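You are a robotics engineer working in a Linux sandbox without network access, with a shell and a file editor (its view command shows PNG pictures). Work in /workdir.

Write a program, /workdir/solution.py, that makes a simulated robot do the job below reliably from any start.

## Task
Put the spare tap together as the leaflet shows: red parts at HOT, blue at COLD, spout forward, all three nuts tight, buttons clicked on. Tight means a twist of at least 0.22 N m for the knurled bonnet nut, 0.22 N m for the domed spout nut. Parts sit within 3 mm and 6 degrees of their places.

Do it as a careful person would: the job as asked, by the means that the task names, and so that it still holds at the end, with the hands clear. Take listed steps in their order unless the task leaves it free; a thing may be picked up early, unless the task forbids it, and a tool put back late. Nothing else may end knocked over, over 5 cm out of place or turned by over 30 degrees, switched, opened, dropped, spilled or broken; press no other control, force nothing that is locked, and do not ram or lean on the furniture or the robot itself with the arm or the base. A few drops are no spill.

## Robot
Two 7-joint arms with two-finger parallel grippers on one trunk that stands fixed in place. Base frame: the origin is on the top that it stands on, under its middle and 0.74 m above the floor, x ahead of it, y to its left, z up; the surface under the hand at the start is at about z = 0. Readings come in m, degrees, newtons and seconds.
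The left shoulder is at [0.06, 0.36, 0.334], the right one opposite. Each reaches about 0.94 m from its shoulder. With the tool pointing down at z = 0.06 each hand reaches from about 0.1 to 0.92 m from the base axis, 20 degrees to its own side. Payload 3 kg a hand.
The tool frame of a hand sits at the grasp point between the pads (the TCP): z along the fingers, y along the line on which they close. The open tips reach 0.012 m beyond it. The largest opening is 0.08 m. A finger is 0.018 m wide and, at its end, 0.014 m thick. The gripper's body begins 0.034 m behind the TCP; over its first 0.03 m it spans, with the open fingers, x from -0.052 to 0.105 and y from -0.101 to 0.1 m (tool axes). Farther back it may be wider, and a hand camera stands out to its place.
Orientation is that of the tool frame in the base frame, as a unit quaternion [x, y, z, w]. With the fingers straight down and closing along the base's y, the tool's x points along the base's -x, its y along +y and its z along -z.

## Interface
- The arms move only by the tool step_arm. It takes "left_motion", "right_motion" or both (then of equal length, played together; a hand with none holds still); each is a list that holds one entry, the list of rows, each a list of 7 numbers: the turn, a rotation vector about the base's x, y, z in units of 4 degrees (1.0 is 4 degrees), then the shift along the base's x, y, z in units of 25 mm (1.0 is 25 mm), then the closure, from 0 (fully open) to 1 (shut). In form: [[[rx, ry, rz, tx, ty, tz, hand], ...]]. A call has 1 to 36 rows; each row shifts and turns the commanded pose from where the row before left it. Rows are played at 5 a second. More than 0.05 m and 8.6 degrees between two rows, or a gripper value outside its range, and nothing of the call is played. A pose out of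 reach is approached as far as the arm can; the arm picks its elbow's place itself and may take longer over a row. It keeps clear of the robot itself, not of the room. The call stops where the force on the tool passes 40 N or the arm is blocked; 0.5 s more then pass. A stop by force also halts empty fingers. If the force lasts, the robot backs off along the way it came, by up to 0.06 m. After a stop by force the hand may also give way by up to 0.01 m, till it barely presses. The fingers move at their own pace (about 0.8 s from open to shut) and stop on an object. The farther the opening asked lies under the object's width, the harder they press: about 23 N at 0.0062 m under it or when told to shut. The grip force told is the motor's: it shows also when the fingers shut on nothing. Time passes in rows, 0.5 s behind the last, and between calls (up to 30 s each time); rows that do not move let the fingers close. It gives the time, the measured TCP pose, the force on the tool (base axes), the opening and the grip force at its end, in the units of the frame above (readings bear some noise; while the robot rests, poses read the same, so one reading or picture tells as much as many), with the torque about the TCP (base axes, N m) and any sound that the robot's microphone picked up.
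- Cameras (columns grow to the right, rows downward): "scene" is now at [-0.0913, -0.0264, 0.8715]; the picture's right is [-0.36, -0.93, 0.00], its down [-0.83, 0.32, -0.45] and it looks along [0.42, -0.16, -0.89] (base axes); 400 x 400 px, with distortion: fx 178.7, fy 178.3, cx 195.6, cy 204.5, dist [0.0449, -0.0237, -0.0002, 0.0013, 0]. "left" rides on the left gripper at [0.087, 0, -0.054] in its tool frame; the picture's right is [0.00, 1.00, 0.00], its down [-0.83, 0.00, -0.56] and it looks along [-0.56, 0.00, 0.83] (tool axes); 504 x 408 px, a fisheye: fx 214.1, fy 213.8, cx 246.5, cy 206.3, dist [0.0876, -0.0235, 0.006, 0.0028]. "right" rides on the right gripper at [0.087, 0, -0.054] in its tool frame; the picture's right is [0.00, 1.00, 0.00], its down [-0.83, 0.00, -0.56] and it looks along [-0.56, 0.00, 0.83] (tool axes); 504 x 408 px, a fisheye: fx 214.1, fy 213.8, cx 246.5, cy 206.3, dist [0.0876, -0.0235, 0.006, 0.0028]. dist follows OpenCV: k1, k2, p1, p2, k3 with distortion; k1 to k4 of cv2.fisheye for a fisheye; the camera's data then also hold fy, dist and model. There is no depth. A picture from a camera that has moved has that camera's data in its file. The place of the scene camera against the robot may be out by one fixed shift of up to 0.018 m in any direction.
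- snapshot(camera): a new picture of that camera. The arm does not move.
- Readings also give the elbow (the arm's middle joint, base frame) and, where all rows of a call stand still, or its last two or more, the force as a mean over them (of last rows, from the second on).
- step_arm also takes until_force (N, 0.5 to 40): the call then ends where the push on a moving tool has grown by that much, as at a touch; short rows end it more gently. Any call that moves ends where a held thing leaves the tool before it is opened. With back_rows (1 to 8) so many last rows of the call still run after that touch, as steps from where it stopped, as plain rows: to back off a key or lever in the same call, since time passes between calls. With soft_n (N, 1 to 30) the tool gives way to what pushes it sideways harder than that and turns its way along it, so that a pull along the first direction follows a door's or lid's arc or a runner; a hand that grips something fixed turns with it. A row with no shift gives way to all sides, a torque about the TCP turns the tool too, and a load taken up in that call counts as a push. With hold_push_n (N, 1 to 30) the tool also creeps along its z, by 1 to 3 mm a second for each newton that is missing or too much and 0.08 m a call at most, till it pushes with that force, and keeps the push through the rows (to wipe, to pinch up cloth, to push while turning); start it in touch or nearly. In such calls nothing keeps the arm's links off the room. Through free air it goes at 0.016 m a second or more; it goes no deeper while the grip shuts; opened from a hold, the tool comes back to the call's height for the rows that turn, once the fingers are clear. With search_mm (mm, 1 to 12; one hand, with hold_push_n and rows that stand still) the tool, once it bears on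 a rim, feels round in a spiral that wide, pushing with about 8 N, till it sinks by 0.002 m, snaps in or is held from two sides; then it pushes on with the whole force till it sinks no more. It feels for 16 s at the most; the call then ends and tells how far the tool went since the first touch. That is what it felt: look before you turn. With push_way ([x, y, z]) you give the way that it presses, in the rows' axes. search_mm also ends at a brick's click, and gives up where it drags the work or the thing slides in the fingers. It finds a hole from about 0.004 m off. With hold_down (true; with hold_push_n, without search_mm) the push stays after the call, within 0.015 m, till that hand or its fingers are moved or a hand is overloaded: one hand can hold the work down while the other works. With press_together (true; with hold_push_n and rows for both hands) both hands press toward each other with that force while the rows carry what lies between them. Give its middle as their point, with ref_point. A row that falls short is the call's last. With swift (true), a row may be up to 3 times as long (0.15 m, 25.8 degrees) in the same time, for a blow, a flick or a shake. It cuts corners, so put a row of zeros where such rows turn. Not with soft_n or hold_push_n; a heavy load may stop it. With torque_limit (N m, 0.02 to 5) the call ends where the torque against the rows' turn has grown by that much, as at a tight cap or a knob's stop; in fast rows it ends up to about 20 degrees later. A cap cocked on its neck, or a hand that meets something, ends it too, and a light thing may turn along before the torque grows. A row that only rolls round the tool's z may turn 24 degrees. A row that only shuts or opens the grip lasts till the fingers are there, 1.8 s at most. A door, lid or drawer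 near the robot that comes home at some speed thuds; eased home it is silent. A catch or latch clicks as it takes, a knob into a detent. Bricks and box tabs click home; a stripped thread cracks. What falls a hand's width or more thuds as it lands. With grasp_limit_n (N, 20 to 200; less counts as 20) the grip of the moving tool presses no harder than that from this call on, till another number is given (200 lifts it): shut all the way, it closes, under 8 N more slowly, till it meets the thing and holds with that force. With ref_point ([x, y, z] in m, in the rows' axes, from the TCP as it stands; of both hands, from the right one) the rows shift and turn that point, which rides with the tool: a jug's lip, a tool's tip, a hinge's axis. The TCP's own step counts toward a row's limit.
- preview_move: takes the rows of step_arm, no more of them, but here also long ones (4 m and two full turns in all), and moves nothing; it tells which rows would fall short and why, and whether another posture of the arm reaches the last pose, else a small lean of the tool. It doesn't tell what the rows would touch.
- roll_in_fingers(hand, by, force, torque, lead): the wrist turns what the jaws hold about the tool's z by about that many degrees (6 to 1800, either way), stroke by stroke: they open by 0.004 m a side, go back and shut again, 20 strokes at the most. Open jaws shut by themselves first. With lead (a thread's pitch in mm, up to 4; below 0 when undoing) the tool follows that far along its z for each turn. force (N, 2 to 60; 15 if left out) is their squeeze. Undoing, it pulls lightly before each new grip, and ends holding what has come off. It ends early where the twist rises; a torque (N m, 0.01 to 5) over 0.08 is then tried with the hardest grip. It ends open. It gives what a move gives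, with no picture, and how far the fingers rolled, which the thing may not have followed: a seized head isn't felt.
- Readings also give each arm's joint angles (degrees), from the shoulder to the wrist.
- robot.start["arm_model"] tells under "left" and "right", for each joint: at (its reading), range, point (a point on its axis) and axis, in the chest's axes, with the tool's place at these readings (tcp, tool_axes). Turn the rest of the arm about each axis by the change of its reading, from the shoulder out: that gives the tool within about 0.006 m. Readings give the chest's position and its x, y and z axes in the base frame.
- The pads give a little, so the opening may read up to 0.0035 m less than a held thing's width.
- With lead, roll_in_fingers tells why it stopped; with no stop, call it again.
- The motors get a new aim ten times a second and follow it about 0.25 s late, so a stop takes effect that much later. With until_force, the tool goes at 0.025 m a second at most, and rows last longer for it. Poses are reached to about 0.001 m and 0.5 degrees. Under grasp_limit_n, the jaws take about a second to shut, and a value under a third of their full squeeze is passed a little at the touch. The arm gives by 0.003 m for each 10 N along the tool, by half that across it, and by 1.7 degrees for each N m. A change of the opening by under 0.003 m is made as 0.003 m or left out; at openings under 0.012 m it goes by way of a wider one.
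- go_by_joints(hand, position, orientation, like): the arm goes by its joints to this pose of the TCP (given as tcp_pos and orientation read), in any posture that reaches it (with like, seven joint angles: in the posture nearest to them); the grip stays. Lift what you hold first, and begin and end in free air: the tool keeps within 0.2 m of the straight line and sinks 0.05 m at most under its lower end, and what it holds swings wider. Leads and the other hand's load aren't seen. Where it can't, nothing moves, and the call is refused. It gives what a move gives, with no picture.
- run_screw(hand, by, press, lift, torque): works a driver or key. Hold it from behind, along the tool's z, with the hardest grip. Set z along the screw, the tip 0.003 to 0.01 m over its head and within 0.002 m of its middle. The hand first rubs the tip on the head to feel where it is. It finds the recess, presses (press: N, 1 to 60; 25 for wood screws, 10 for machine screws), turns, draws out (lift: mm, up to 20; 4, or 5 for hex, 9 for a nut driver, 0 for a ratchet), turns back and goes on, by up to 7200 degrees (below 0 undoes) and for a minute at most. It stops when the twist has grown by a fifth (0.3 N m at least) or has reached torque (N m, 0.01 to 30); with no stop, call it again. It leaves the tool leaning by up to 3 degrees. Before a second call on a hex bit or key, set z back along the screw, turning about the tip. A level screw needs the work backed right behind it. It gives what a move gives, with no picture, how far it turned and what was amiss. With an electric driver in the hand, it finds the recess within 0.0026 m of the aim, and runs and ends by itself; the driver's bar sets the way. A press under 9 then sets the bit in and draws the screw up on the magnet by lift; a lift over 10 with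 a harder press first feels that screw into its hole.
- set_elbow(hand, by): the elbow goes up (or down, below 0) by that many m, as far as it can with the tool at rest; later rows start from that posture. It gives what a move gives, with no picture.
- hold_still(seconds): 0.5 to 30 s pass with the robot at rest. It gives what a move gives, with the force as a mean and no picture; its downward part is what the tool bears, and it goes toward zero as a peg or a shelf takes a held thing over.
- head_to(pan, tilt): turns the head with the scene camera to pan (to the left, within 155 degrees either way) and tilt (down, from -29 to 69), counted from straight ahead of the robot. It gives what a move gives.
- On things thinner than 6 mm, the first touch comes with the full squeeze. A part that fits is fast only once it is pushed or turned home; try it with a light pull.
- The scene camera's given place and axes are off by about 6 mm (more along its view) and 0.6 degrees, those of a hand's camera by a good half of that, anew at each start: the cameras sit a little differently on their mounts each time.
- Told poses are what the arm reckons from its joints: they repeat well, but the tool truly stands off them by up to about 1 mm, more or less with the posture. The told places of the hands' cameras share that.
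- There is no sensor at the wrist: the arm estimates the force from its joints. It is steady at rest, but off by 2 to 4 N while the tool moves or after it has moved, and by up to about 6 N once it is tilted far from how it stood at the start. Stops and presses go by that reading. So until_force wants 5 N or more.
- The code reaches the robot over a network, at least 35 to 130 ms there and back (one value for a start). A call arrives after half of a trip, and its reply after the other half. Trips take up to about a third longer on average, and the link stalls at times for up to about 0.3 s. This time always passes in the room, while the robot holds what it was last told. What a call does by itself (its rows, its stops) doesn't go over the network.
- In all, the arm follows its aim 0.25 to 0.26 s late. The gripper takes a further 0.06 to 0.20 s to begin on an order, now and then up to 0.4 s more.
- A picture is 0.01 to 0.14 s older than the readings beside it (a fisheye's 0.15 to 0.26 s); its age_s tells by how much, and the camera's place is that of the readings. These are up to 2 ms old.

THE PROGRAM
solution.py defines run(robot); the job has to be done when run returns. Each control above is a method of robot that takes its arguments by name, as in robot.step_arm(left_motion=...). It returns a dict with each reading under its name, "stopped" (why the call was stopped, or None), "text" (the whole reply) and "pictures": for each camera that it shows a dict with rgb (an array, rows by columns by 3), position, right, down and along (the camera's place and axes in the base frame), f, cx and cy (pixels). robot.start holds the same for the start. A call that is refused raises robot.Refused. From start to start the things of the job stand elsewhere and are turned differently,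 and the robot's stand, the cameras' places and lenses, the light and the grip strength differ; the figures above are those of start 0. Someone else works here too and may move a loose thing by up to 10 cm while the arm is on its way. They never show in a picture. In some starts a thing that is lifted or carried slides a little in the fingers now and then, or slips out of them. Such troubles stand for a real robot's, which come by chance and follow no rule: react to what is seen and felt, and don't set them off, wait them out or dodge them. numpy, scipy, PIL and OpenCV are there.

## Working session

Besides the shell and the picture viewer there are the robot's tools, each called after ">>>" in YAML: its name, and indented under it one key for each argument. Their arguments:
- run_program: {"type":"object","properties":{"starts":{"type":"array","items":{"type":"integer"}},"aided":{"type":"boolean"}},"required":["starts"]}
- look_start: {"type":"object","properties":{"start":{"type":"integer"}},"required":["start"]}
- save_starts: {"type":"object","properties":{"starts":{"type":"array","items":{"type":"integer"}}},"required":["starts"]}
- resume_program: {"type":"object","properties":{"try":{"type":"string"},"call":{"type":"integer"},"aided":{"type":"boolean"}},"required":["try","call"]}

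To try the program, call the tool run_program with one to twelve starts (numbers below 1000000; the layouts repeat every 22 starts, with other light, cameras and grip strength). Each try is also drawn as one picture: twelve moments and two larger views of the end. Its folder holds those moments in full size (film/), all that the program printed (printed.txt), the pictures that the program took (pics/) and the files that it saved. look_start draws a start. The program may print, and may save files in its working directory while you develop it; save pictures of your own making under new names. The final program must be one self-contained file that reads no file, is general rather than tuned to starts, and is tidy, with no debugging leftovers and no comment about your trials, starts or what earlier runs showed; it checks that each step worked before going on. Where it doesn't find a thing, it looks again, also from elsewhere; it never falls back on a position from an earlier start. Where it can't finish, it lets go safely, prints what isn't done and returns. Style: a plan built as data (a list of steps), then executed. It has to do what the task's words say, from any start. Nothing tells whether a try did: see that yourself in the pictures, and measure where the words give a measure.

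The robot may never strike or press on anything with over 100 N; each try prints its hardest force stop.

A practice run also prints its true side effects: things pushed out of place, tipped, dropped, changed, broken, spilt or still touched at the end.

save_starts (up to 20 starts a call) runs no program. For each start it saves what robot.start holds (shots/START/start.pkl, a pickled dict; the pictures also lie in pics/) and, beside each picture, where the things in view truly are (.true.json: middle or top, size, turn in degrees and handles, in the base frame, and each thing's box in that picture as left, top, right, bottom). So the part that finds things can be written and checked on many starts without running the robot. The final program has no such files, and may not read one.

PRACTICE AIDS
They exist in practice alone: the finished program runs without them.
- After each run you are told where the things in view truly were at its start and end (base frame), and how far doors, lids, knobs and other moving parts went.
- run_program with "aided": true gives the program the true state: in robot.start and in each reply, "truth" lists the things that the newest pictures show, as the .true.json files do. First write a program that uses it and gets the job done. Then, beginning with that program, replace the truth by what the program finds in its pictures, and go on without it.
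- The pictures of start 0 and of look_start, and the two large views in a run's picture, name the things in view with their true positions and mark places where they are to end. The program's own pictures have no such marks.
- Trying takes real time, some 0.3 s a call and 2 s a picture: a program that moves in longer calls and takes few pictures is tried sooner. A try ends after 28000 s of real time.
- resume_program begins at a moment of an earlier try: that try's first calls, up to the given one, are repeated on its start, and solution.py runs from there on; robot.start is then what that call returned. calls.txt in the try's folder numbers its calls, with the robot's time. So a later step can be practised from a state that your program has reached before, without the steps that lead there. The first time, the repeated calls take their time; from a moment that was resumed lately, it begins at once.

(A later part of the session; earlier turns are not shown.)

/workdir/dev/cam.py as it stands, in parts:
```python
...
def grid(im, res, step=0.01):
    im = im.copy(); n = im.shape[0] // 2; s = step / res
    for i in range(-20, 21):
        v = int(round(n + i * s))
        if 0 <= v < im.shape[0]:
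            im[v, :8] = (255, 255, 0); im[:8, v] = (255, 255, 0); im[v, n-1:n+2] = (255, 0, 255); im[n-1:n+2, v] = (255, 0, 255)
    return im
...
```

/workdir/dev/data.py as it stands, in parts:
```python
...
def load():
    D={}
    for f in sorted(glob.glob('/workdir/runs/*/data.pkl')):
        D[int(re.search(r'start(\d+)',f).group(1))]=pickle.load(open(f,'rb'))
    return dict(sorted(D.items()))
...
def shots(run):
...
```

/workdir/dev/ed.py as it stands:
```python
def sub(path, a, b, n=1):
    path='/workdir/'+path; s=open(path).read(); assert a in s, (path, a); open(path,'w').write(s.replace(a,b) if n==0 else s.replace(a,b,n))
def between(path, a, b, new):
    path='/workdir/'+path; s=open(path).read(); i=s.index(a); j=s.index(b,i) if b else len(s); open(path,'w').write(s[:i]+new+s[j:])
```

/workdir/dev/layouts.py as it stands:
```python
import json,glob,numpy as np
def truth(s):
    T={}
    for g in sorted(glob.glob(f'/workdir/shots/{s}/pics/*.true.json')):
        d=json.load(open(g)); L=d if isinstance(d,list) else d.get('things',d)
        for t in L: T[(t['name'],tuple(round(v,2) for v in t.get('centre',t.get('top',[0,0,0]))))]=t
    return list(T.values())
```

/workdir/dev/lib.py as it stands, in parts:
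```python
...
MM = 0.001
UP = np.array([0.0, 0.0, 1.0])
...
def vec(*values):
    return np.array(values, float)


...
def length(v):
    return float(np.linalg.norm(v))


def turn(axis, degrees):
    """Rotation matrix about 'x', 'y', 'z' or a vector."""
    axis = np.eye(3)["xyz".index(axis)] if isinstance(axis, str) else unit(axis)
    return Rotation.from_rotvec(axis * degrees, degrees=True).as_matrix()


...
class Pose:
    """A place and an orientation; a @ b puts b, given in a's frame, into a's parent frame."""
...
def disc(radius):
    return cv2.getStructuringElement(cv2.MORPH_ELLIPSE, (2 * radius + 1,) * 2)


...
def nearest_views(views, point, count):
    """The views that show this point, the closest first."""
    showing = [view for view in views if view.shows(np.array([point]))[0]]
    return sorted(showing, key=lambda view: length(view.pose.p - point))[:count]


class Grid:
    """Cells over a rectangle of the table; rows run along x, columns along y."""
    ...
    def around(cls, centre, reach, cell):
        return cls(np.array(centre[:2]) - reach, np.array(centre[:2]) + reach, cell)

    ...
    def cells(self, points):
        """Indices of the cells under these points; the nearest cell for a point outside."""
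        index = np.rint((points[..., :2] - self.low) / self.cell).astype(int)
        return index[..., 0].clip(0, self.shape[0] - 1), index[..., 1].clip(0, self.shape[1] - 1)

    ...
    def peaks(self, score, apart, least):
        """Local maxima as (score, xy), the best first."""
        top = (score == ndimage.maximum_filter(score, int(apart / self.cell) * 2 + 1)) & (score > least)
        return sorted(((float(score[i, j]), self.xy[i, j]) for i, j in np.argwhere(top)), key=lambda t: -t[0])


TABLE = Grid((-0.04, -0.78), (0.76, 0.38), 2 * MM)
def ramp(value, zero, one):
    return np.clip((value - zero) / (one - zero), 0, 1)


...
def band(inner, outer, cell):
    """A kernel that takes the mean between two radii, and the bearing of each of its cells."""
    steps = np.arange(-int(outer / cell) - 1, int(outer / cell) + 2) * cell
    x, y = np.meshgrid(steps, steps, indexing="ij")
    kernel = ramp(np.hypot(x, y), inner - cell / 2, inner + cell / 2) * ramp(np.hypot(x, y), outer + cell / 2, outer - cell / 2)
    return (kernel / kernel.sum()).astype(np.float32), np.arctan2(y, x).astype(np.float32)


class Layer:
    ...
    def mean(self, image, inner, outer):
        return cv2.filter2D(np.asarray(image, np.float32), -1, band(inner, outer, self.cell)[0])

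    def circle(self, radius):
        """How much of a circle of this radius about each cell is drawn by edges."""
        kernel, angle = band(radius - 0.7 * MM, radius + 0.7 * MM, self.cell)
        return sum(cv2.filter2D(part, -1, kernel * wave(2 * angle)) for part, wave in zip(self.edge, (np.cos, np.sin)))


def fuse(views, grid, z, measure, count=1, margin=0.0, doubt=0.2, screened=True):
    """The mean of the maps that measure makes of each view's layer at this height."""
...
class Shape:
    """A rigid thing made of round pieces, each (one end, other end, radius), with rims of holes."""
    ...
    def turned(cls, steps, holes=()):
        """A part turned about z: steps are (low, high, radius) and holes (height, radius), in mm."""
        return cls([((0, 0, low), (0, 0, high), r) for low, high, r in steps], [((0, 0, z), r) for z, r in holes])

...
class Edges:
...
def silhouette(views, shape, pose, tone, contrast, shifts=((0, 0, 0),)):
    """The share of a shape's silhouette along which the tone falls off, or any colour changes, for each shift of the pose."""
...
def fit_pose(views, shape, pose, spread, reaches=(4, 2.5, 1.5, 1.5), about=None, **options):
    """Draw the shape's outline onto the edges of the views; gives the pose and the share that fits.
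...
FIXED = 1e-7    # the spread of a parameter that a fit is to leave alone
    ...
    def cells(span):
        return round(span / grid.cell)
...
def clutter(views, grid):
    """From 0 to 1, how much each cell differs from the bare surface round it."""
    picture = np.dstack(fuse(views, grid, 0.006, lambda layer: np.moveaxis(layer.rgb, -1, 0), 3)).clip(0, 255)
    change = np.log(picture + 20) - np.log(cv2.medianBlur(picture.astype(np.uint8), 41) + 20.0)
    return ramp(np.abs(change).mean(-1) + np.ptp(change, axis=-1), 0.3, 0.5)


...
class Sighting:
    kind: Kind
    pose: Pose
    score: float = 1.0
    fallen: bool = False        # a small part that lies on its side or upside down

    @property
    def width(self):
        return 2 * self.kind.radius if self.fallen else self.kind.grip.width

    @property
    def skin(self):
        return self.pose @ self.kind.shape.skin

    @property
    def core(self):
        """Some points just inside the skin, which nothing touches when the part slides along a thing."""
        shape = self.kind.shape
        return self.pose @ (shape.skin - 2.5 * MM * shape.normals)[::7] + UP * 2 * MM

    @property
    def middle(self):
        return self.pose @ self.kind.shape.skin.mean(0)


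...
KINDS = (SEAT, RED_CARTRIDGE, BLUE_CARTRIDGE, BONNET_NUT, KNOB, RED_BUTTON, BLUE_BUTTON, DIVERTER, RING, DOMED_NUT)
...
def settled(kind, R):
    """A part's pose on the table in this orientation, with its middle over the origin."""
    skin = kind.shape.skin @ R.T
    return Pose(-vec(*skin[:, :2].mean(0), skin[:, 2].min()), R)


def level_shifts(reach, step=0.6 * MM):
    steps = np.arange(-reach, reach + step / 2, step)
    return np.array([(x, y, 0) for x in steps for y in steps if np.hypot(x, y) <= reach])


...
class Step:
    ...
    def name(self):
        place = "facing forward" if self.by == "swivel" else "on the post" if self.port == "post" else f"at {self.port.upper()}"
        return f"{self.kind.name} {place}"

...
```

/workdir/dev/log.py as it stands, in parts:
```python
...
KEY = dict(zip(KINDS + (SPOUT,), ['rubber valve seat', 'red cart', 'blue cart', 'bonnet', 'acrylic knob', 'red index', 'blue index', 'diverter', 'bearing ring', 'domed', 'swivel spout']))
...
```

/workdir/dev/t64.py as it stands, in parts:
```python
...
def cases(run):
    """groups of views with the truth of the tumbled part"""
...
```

```bash
cd /workdir; cat > src/d_tumbled.py <<'E'
# ---------------------------------------------------------------- parts that have been dropped

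KNOB_BORE = Shape.turned([(31.8, 31.9, 4.7)])
KNOB_FACES = 19.7 * MM      # between the radii of the knob's top and of its foot


def outlined(views, kind, pose, shifts=((0, 0, 0),)):
    look = kind.look
    return sum(silhouette(views, kind.shape, pose, *way, shifts) for way in ((None, 7), (look.tone, look.contrast))) / 2


def sight_near(views, kind, poses):
    """The best of these poses, moved onto the part's outline; gives it with how well it fits."""
    shifts = level_shifts(0.008, 1.3 * MM)
    scores = np.array([outlined(views, kind, pose, shifts) for pose in poses])
    best, shift = np.unravel_index(scores.argmax(), scores.shape)
    pose, share = fit_pose(views, kind.shape, poses[best] + shifts[shift], [0.003, 0.003, 0.001, FIXED, FIXED, 0.1],
                           (2.5, 1.5, 1.5), creases=False)
    return pose + UP * (poses[best].p[2] - pose.p[2]), outlined(views, kind, pose)[0], share


def sight_at_rest(views, kind, place):
    """A part near this place, in the one of its attitudes whose outline fits best."""
    fits = [sight_near(views, kind, [settled(kind, turn("z", yaw) @ turn("y", tilt)) + place for yaw in range(0, 360 if tilt % 180 else 1, 15)])
            for tilt in (0, 180, *kind.lies)]
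    pose, outline, share = max(fits, key=lambda fit: fit[1] * fit[2])
    lying = abs(pose.R[2, 2]) < 0.9
    return Sighting(kind, pose if lying else Pose(vec(*pose.p[:2], place[2])), float(outline * ramp(share, 0.05, 0.28)), lying, examined=False)


def resting_places(views, kind, grid, foot):
    """For each cell, how much a spot of this part's size stands out there, by its tone or by any colour."""
    size = max(kind.radius, kind.height / 2)

    def stands_out(layer):
        tone, colour = (layer.mean(image, 0, 0.8 * size) - layer.mean(image, 1.3 * size, 1.3 * size + 0.004)
                        for image in (kind.look.tone(layer.rgb) / kind.look.contrast, np.log(layer.rgb + 20)))
        return [np.tanh(tone), np.tanh(np.linalg.norm(colour, axis=-1) / 0.4)]
    return fuse(views, grid, foot + min(kind.radius, kind.height) / 2, stands_out, 2, 0.012, 0.5).clip(0).mean(0)
E
PYTHONPATH=dev python - <<'E'
from ed import *
sub('src/d_parts.py','''    fallen: bool = False        # a small part that lies on its side or upside down
''','''    fallen: bool = False        # a small part that lies on its side or upside down
    examined: bool = True       # whether it is known which way up it is
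''')
E
dev/build.sh dev/lib.py; cd dev; cat > t72.py <<'E'
from t64 import *
for run in sys.argv[1:]:
  for c in cases(run):
    V=c['far'][-3:]; k=c['kind']; t=c['t']; C=np.array(t['centre'])
    if len(V)<2: continue
    t0=time.time(); mid=np.mean([v.pose.p for v in V],0); grid=Grid.around(mid,.17,TABLE.cell)
    P=grid.peaks(resting_places(V,k,grid,0),.012,.15)
    rank=[i for i,(s,xy) in enumerate(P) if length(xy-C[:2])<.014]
    o=[]
    for i,(s,xy) in enumerate(P[:7]):
        N=nearest_views(V,vec(*xy,0),3)
        if not N: continue
        x=sight_at_rest(N,k,vec(*xy,0)); near=min(V[0].truth+V[1].truth,key=lambda t:length((t['centre']-x.middle)[:2])); d=length((near['centre']-x.middle)[:2])
        o.append('%s%.2f/%.2f%s'%('*' if i in rank else near['name'].split()[-1][:4] if d<.02 else '?',s,x.score,'L'*x.fallen))
    print(k.name.split()[-1][:4],t['tilt'],rank and (rank[0],round(length(P[rank[0]][1]-C[:2])*1000)),' '.join(o),'%.0fs'%(time.time()-t0))
E
export OMP_NUM_THREADS=1 OPENBLAS_NUM_THREADS=1; (python t72.py 045_start19 > /tmp/a.txt &  python t72.py 045_start6 > /tmp/b.txt; wait); cat /tmp/a.txt /tmp/b.txt | cut -c1-150
```

```text
Traceback (most recent call last):
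  File "/workdir/dev/t72.py", line 14, in <module>
    o.append('%s%.2f/%.2f%s'%('*' if i in rank else near['name'].split()[-1][:4] if d<.02 else '?',s,x.score,'L'*x.fallen))
                                                                                                             ~~~^~~~~~~~~
TypeError: can't multiply sequence by non-int of type 'numpy.bool'
Traceback (most recent call last):
  File "/workdir/dev/t72.py", line 14, in <module>
    o.append('%s%.2f/%.2f%s'%('*' if i in rank else near['name'].split()[-1][:4] if d<.02 else '?',s,x.score,'L'*x.fallen))
                                                                                                             ~~~^~~~~~~~~
TypeError: can't multiply sequence by non-int of type 'numpy.bool'
```

```bash
cd /workdir/dev; sed -i "s/'L'\*x.fallen/'L'*int(x.fallen)/" t72.py; export OMP_NUM_THREADS=1 OPENBLAS_NUM_THREADS=1; (python t72.py 045_start19 > /tmp/a.txt &  python t72.py 045_start6 > /tmp/b.txt; wait); cat /tmp/a.txt /tmp/b.txt | cut -c1-150
```

```text
nut 180 (7, 4) ?0.93/0.29L ?0.93/0.35 ?0.92/0.34L ?0.89/0.21L ?0.86/0.06L ?0.81/0.10 ?0.76/0.18 4s
nut 90 (2, 2) ?0.95/0.40L ?0.93/0.30L *0.92/0.68L ?0.90/0.28 ?0.86/0.32L ?0.86/0.15L ?0.80/0.10 4s
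nut 0 (6, 1) nut0.95/0.51L ?0.91/0.26L ?0.90/0.18L ?0.90/0.37L ?0.84/0.23L ?0.83/0.22L *0.80/0.96 4s
knob 90 (0, 1) *0.98/0.84L ?0.94/0.02 ?0.92/0.20L brid0.91/0.14L nut0.91/0.07L ?0.89/0.11 ?0.88/0.06L 7s
knob 180 (0, 1) *0.96/0.96 ?0.94/0.02 ?0.92/0.33L ?0.91/0.07L nut0.91/0.15L brid0.88/0.28L ?0.88/0.20L 7s
knob 90 (0, 3) *0.98/0.93L ?0.94/0.05L ?0.92/0.33L ?0.91/0.17L nut0.91/0.11L ?0.88/0.16L ?0.88/0.16L 7s
knob 0 (0, 1) *0.97/0.93 ?0.93/0.04L ?0.93/0.17L brid0.91/0.14L nut0.90/0.12L brid0.90/0.34L ?0.88/0.17L 7s
nut 180 (0, 2) *0.96/0.90 ?0.94/0.47L ?0.89/0.21L ?0.87/0.38L ?0.87/0.45L ?0.84/0.11 ?0.84/0.39L 5s
nut 90 (4, 1) ?0.91/0.29L ?0.90/0.15L ?0.89/0.17 ?0.88/0.13 *0.86/0.47L ?0.86/0.39L ?0.85/0.43L 5s
nut 180 (11, 5) ?0.91/0.26L ?0.89/0.24L ?0.88/0.12 ?0.87/0.10 ?0.87/0.25 ?0.85/0.32L ?0.85/0.48L 5s
nut 90 (2, 4) ?0.91/0.26L ?0.91/0.18L *0.90/0.51L ?0.89/0.14 ?0.88/0.28L ?0.87/0.11L ?0.86/0.40L 5s
nut 0 (0, 3) *0.97/0.61 ?0.92/0.25L ?0.91/0.21L ?0.88/0.14 ?0.87/0.27 ?0.87/0.10 ?0.87/0.33L 5s
butt 90 (0, 1) *0.91/0.87L ?0.57/0.29 hold0.54/0.51 nut0.49/0.34L ?0.49/0.46 ring0.49/0.26 ?0.48/0.08 3s
butt 180 (0, 1) *0.87/0.89 ?0.59/0.31 hold0.52/0.49 nut0.49/0.24L ?0.49/0.46L ring0.49/0.24L ?0.45/0.13 3s
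butt 90 (0, 1) *0.91/0.84L ?0.60/0.36 hold0.54/0.50 ?0.49/0.42L nut0.49/0.28L ring0.49/0.24 ?0.47/0.10 3s
butt 0 (0, 2) *0.96/0.78 ?0.58/0.30 hold0.55/0.51L ?0.50/0.47L nut0.49/0.26L ring0.49/0.26 ?0.47/0.12L 3s
seat 90 (1, 1) nut0.99/0.23L *0.98/0.80L ?0.94/0.45L bloc0.93/0.68L bloc0.90/0.61L ?0.82/0.21L ?0.82/0.16 4s
seat 180 (0, 2) *0.99/0.87 nut0.99/0.27 ?0.94/0.32L bloc0.92/0.44L bloc0.90/0.53L ?0.83/0.18 ?0.82/0.14 4s
seat 90 (1, 1) nut0.99/0.24 *0.98/0.85L ?0.94/0.38L bloc0.93/0.70L bloc0.91/0.57 ?0.81/0.47L ?0.80/0.25L 4s
seat 0 (0, 1) *0.99/0.89 nut0.99/0.40 ?0.95/0.39L bloc0.92/0.69L bloc0.90/0.35 ?0.84/0.12 ?0.83/0.11 4s
ring 0 (8, 5) ?0.89/0.08L ?0.88/0.00L ?0.86/0.10 ?0.85/0.20L ?0.83/0.04 spou0.81/0.40L ?0.77/0.05L 5s
cart 100 (0, 9) *0.80/0.70L ?0.51/0.04L ?0.48/0.12L ?0.47/0.12L ?0.47/0.13 ?0.46/0.16L ?0.46/0.02L 11s
cart 0 (0, 4) *0.75/0.90 ?0.49/0.11L ?0.48/0.08L ?0.46/0.13L ?0.46/0.16L ?0.46/0.23L ?0.45/0.04L 7s
dive 90 (0, 7) *0.95/0.71L ?0.89/0.10L ?0.89/0.43 nut0.85/0.25L ?0.85/0.16L seat0.84/0.33 ?0.84/0.29L 2s
dive 0 (8, 9) nut0.92/0.22 ?0.91/0.48 ?0.88/0.68 ?0.86/0.20L ?0.85/0.49 nut0.83/0.33 ?0.79/0.21 2s
nut 90 (19, 2) nut0.98/0.81 ?0.91/0.20L ?0.86/0.10 ?0.86/0.21L knob0.85/0.57L ?0.85/0.20L ?0.83/0.13L 5s
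knob 108 (23, 5) ?0.95/0.22L nut0.93/0.28L ?0.92/0.27L ?0.91/0.12L ?0.91/0.17L ?0.90/0.09 ?0.90/0.16 7s
knob 180 (22, 2) ?0.95/0.28L ?0.91/0.08L ?0.91/0.07L ?0.91/0.11L ?0.91/0.21 ?0.89/0.20L ?0.89/0.28L 7s
knob 0 (0, 4) *0.96/0.96 ?0.95/0.08 nut0.92/0.22L ?0.91/0.27L ?0.90/0.17 ?0.90/0.05L ?0.90/0.09 7s
nut 180 (1, 6) ?0.94/0.13L *0.92/0.97 ?0.88/0.24L knob0.88/0.29 ?0.87/0.26L ?0.87/0.24 ?0.85/0.15L 6s
seat 90 (0, 2) *0.99/0.90L nut0.99/0.33 ?0.98/0.84 hold0.98/0.81 ?0.98/0.59 nut0.96/0.53L ?0.86/0.46L 4s
seat 180 (0, 0) *0.99/0.94 nut0.99/0.35L ?0.98/0.82 hold0.98/0.81 ?0.98/0.62 nut0.95/0.54 ?0.88/0.29L 4s
ring 0 (51, 12) ?0.89/0.22L ?0.85/0.11L ?0.81/0.11L ?0.80/0.16L ?0.79/0.04L ?0.79/0.05 ?0.79/0.13L 6s
cart 61 (0, 9) *0.85/0.88L ?0.57/0.42L ?0.50/0.10L ?0.49/0.08 ?0.49/0.05L ?0.48/0.06L ?0.47/0.13L 11s
dive 90 (3, 7) nut0.95/0.31L ?0.89/0.29L seat0.88/0.49 *0.84/0.70L ?0.82/0.39L hold0.82/0.13L hold0.82/0.15L 4s
dive 0 (17, 9) nut0.96/0.39L seat0.85/0.56 ?0.84/0.24L ?0.83/0.37L ?0.82/0.29L ?0.82/0.21L hold0.81/0.19 3s
```

```bash
cd /workdir/dev; cat ds.py | head -50; cat > t73.py <<'E'
from t64 import *
ims=[]
for run,idx in (('045_start19',(0,9,20)),('045_start6',(0,1,7))):
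  C=[c for c in cases(run) if len(c['far'])>1]; S=[v for v in shots(run) if v.step is None]; old=clutter(S,TABLE)
  for c in [C[i] for i in idx]:
    V=c['far'][-3:]; k=c['kind']; t=c['t']; P=np.array(t['centre'])
    mid=np.mean([v.pose.p for v in V],0); grid=Grid.around(mid,.17,TABLE.cell)
    pic=np.dstack(fuse(V,grid,.006,lambda l:np.moveaxis(l.rgb,-1,0),3)).clip(0,255).astype(np.uint8)
    new=clutter(V,grid); o=old[TABLE.cells(grid.xy)]
    a=(np.dstack([new,o,o])*255).astype(np.uint8)
    i,j=grid.cells(P); cv2.circle(a,(int(j),int(i)),14,(255,255,0))
    ims.append(cv2.resize(np.vstack([pic[::-1,::-1],a[::-1,::-1]]),None,fx=1.4,fy=1.4)[:470,:236])
cv2.imwrite('/tmp/m.png',np.hstack(ims)[...,::-1])
E
python t73.py
```

```text
from data import *
import layouts
RUN={s:f'034_start{s}' for s in range(2,8)}; RUN.update({s:f'037_start{s}' for s in (0,8,11,12,13,14)}); RUN.update({s:f'038_start{s}' for s in (15,16,17,18,19,10)}); RUN[1]='026_start1'; RUN[9]='042_start9'
KEY = dict(zip(KINDS + (SPOUT,), ['rubber valve seat', 'red cart', 'blue cart', 'bonnet', 'acrylic knob', 'red index', 'blue index', 'diverter', 'bearing ring', 'domed', 'swivel spout']))
def pics(run):
    out=[]; f=open(f'/workdir/runs/{run}/shots.pkl','rb')
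    while True:
        try: out.append(pickle.load(f))
        except EOFError: return out
def truth(s):
    T={}
    for t in layouts.truth(s)+[t for c in pics(RUN[s]) if c['tag'] in('sweep','round_the_tap') for t in c['truth']]:
        T[(t['name'],round(t['centre'][0],2),round(t['centre'][1],2))]=t
    return list(T.values())
def state(s,k=0): return pickle.load(open(f'/workdir/runs/{RUN[s]}/state{k}.pkl','rb'))
def survey(s): return [v for v in shots(RUN[s]) if v.tag in('sweep','round_the_tap','survey') and v.step is None]
def whatis(T,p,r=0.012):
    t=min(T,key=lambda t:length(vec(*t['centre'][:2])-p[:2])); d=length(vec(*t['centre'][:2])-p[:2])
    return (t['name'] if d<r else None),d
class A0:
    def __init__(s,y): s.shoulder=vec(0.06,y,0.334)
def tap_of(s):
    if s==9: return Pose(vec(.39,-.2,0))
    return Pose(*state(s)['tap'])
def bench(s,V=None):
    V=V or survey(s); tap=tap_of(s); W=[v for v in V if v.tag=='sweep']
    b=Bench(tap,[A0(.36),A0(-.36)],W); U=W+[v for v in V if v.tag!='sweep' and v.side=='right']; b.take_stock(U); return b,U
def report(s,b,T):
    out=[]
    for x in b.loose:
        p=x.pose.p; n=x.kind.name; sc=x.score
        if n=='spout':
            t=[t for t in T if 'swivel' in t['name']][0]; out.append('spout%.2f e%.0f'%(sc,1000*length(x.pose@vec(.08,0,.036)-t['centre']))); continue
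        nm,d=whatis(T,p); ok=nm and KEY[x.kind] in nm
        if not ok:
            if length(p-b.tap.p)<.5: out.append(f'F:{n.split()[-1]}{sc:.2f}({p[0]*1000:.0f},{p[1]*1000:.0f})')
        elif sc<0.7: out.append(f'{n.split()[-1]}{sc:.2f}')
    for k in KINDS+(SPOUT,):
        need=2 if k in(SEAT,BONNET_NUT,KNOB,RING) else 1
        have=sum(1 for x in b.loose if x.kind is k and (k is SPOUT or KEY[k] in (whatis(T,x.pose.p)[0] or '')))
        if have<need: out.append('MISS '+k.name)
    print(s,' '.join(out),flush=True)
def save(s,b):
    N=lambda L:[(x.kind.name,x.pose.p,x.pose.R,x.score) for x in L]
    pickle.dump(dict(tap=(b.tap.p,b.tap.R),fixtures=b.fixtures.astype(np.float16),clutter=b.clutter.astype(np.float16),top=b.top,loose=N(b.loose)),open(f'/workdir/dev/bench{s}.pkl','wb'))
if __name__=='__main__':
    for s in map(int,sys.argv[1:]):
        b,U=bench(s); report(s,b,truth(s)); save(s,b)
```

View /tmp/m.png

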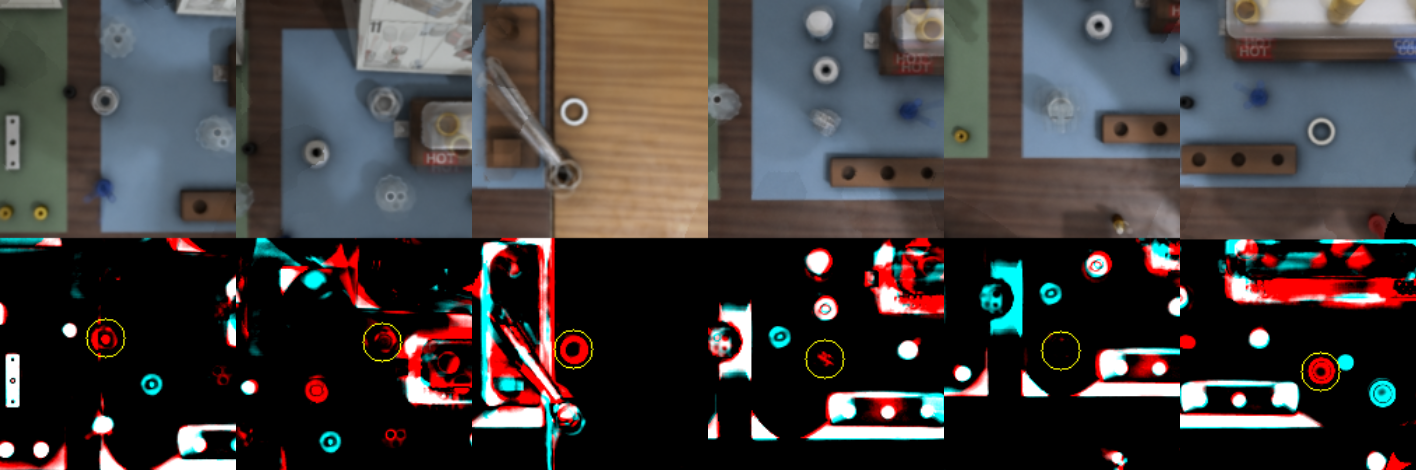

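```bash
cd /workdir/dev; cat > t73.py <<'E'
from t64 import *
def edginess(views,grid,foot=0.0):
    return fuse(views, grid, foot+0.008, lambda layer: [np.hypot(*layer.edge)])[0]
ims=[]
for run in sys.argv[1:]:
  C=[c for c in cases(run) if len(c['far'])>1]; S=[v for v in shots(run) if v.step is None]; old=edginess(S,TABLE)
  T0={(t['name'],round(t['centre'][0],2),round(t['centre'][1],2)):t for v in S for t in v.truth}
  for t in T0.values():
      for k in KINDS:
          if KEY[k] in t['name'] and t['centre'][2]<.035: old[np.linalg.norm(TABLE.xy-t['centre'][:2],axis=-1)<k.radius+.008]=0
  old=cv2.dilate(old,disc(2))
  import ds; b=pickle.load(open(f'bench{run[9:]}.pkl','rb')); fx=cv2.dilate(b['fixtures'].astype(np.float32),disc(2))>0
  for n,c in enumerate(C):
    V=c['far'][-3:]; k=c['kind']; t=c['t']; P=np.array(t['centre'])
    mid=np.mean([v.pose.p for v in V],0); grid=Grid.around(mid,.17,TABLE.cell)
    new=edginess(V,grid); nov=(new-old[TABLE.cells(grid.xy)]).clip(0)*~fx[TABLE.cells(grid.xy)]
    for u in {(u['name'],tuple(u['centre'])):u for v in V for u in v.truth}.values():
        for kk in KINDS:
            if KEY[kk] in u['name'] and length(np.array(u['centre'])-P)>.01: nov[np.linalg.norm(grid.xy-u['centre'][:2],axis=-1)<kk.radius+.006]=0
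    size=max(k.radius,k.height/2); blob=cv2.filter2D(nov.astype(np.float32),-1,band(0,size+.003,grid.cell)[0])
    Pk=grid.peaks(blob,.014,.03); rank=[(i,round(s,2),round(length(xy-P[:2])*1000)) for i,(s,xy) in enumerate(Pk) if length(xy-P[:2])<.016]
    print(k.name.split()[-1][:4],t['tilt'],rank[:1],end='; ')
    if not rank or rank[0][0]>1:
        pic=np.dstack(fuse(V,grid,.006,lambda l:np.moveaxis(l.rgb,-1,0),3)).clip(0,255).astype(np.uint8)
        a=(np.dstack([nov,blob*2,blob*0]).clip(0,1)*255).astype(np.uint8); i,j=grid.cells(P); cv2.circle(a,(int(j),int(i)),14,(255,255,255))
        ims.append(np.vstack([pic[::-1,::-1],a[::-1,::-1]])[:340,:169])
if ims: cv2.imwrite('/tmp/m.png',np.hstack(ims[:8])[...,::-1])
E
python t73.py 045_start19 045_start6
```

```text
nut 180 [(0, 0.44, 11)]; nut 90 [(0, 0.31, 4)]; nut 0 [(0, 0.62, 1)]; knob 90 [(0, 0.33, 12)]; knob 180 [(0, 0.32, 9)]; knob 90 [(0, 0.28, 2)]; knob 0 [(0, 0.31, 10)]; nut 180 [(0, 0.35, 2)]; nut 90 [(0, 0.6, 6)]; nut 180 [(0, 0.61, 10)]; nut 90 [(0, 0.57, 4)]; nut 0 [(0, 0.53, 5)]; butt 90 [(0, 0.48, 1)]; butt 180 [(0, 0.69, 1)]; butt 90 [(0, 0.5, 1)]; butt 0 [(0, 0.54, 2)]; seat 90 [(1, 0.36, 12)]; seat 180 [(0, 0.5, 9)]; seat 90 [(0, 0.45, 8)]; seat 0 [(0, 0.51, 9)]; ring 0 [(0, 0.51, 2)]; cart 100 [(0, 0.25, 11)]; cart 0 []; dive 90 [(0, 0.61, 2)]; dive 0 [(0, 0.24, 6)]; nut 90 [(0, 0.6, 0)]; knob 108 []; knob 180 []; knob 0 [(1, 0.24, 3)]; nut 180 [(0, 0.59, 5)]; seat 90 [(0, 0.74, 2)]; seat 180 [(0, 0.84, 2)]; ring 0 [(0, 0.74, 1)]; cart 61 []; dive 90 [(0, 0.45, 2)]; dive 0 [(0, 0.32, 4)]; 
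```

```bash
cd /workdir/dev; sed -i 's/blob=cv2.filter2D(nov.astype(np.float32),-1,band(0,size+.003,grid.cell)\[0\])/blob=cv2.GaussianBlur(nov.astype(np.float32),(0,0),size*.8\/grid.cell)/' t73.py; python t73.py 045_start19 045_start6
```

```text
nut 180 [(0, 0.37, 9)]; nut 90 [(0, 0.26, 12)]; nut 0 [(0, 0.54, 3)]; knob 90 [(0, 0.25, 10)]; knob 180 [(0, 0.25, 9)]; knob 90 [(0, 0.21, 12)]; knob 0 [(0, 0.24, 10)]; nut 180 []; nut 90 [(0, 0.49, 7)]; nut 180 [(0, 0.49, 10)]; nut 90 [(0, 0.47, 6)]; nut 0 [(0, 0.42, 6)]; butt 90 [(0, 0.4, 2)]; butt 180 [(0, 0.59, 1)]; butt 90 [(0, 0.42, 4)]; butt 0 [(0, 0.42, 2)]; seat 90 [(1, 0.34, 12)]; seat 180 [(0, 0.47, 10)]; seat 90 [(0, 0.43, 8)]; seat 0 [(0, 0.47, 10)]; ring 0 [(0, 0.36, 4)]; cart 100 [(0, 0.19, 11)]; cart 0 [(0, 0.14, 4)]; dive 90 [(0, 0.46, 2)]; dive 0 [(0, 0.21, 6)]; nut 90 [(0, 0.49, 2)]; knob 108 []; knob 180 []; knob 0 [(1, 0.18, 10)]; nut 180 [(0, 0.46, 5)]; seat 90 [(0, 0.66, 6)]; seat 180 [(0, 0.76, 2)]; ring 0 [(0, 0.56, 3)]; cart 61 [(0, 0.18, 7)]; dive 90 [(0, 0.36, 2)]; dive 0 [(0, 0.27, 3)]; 
```

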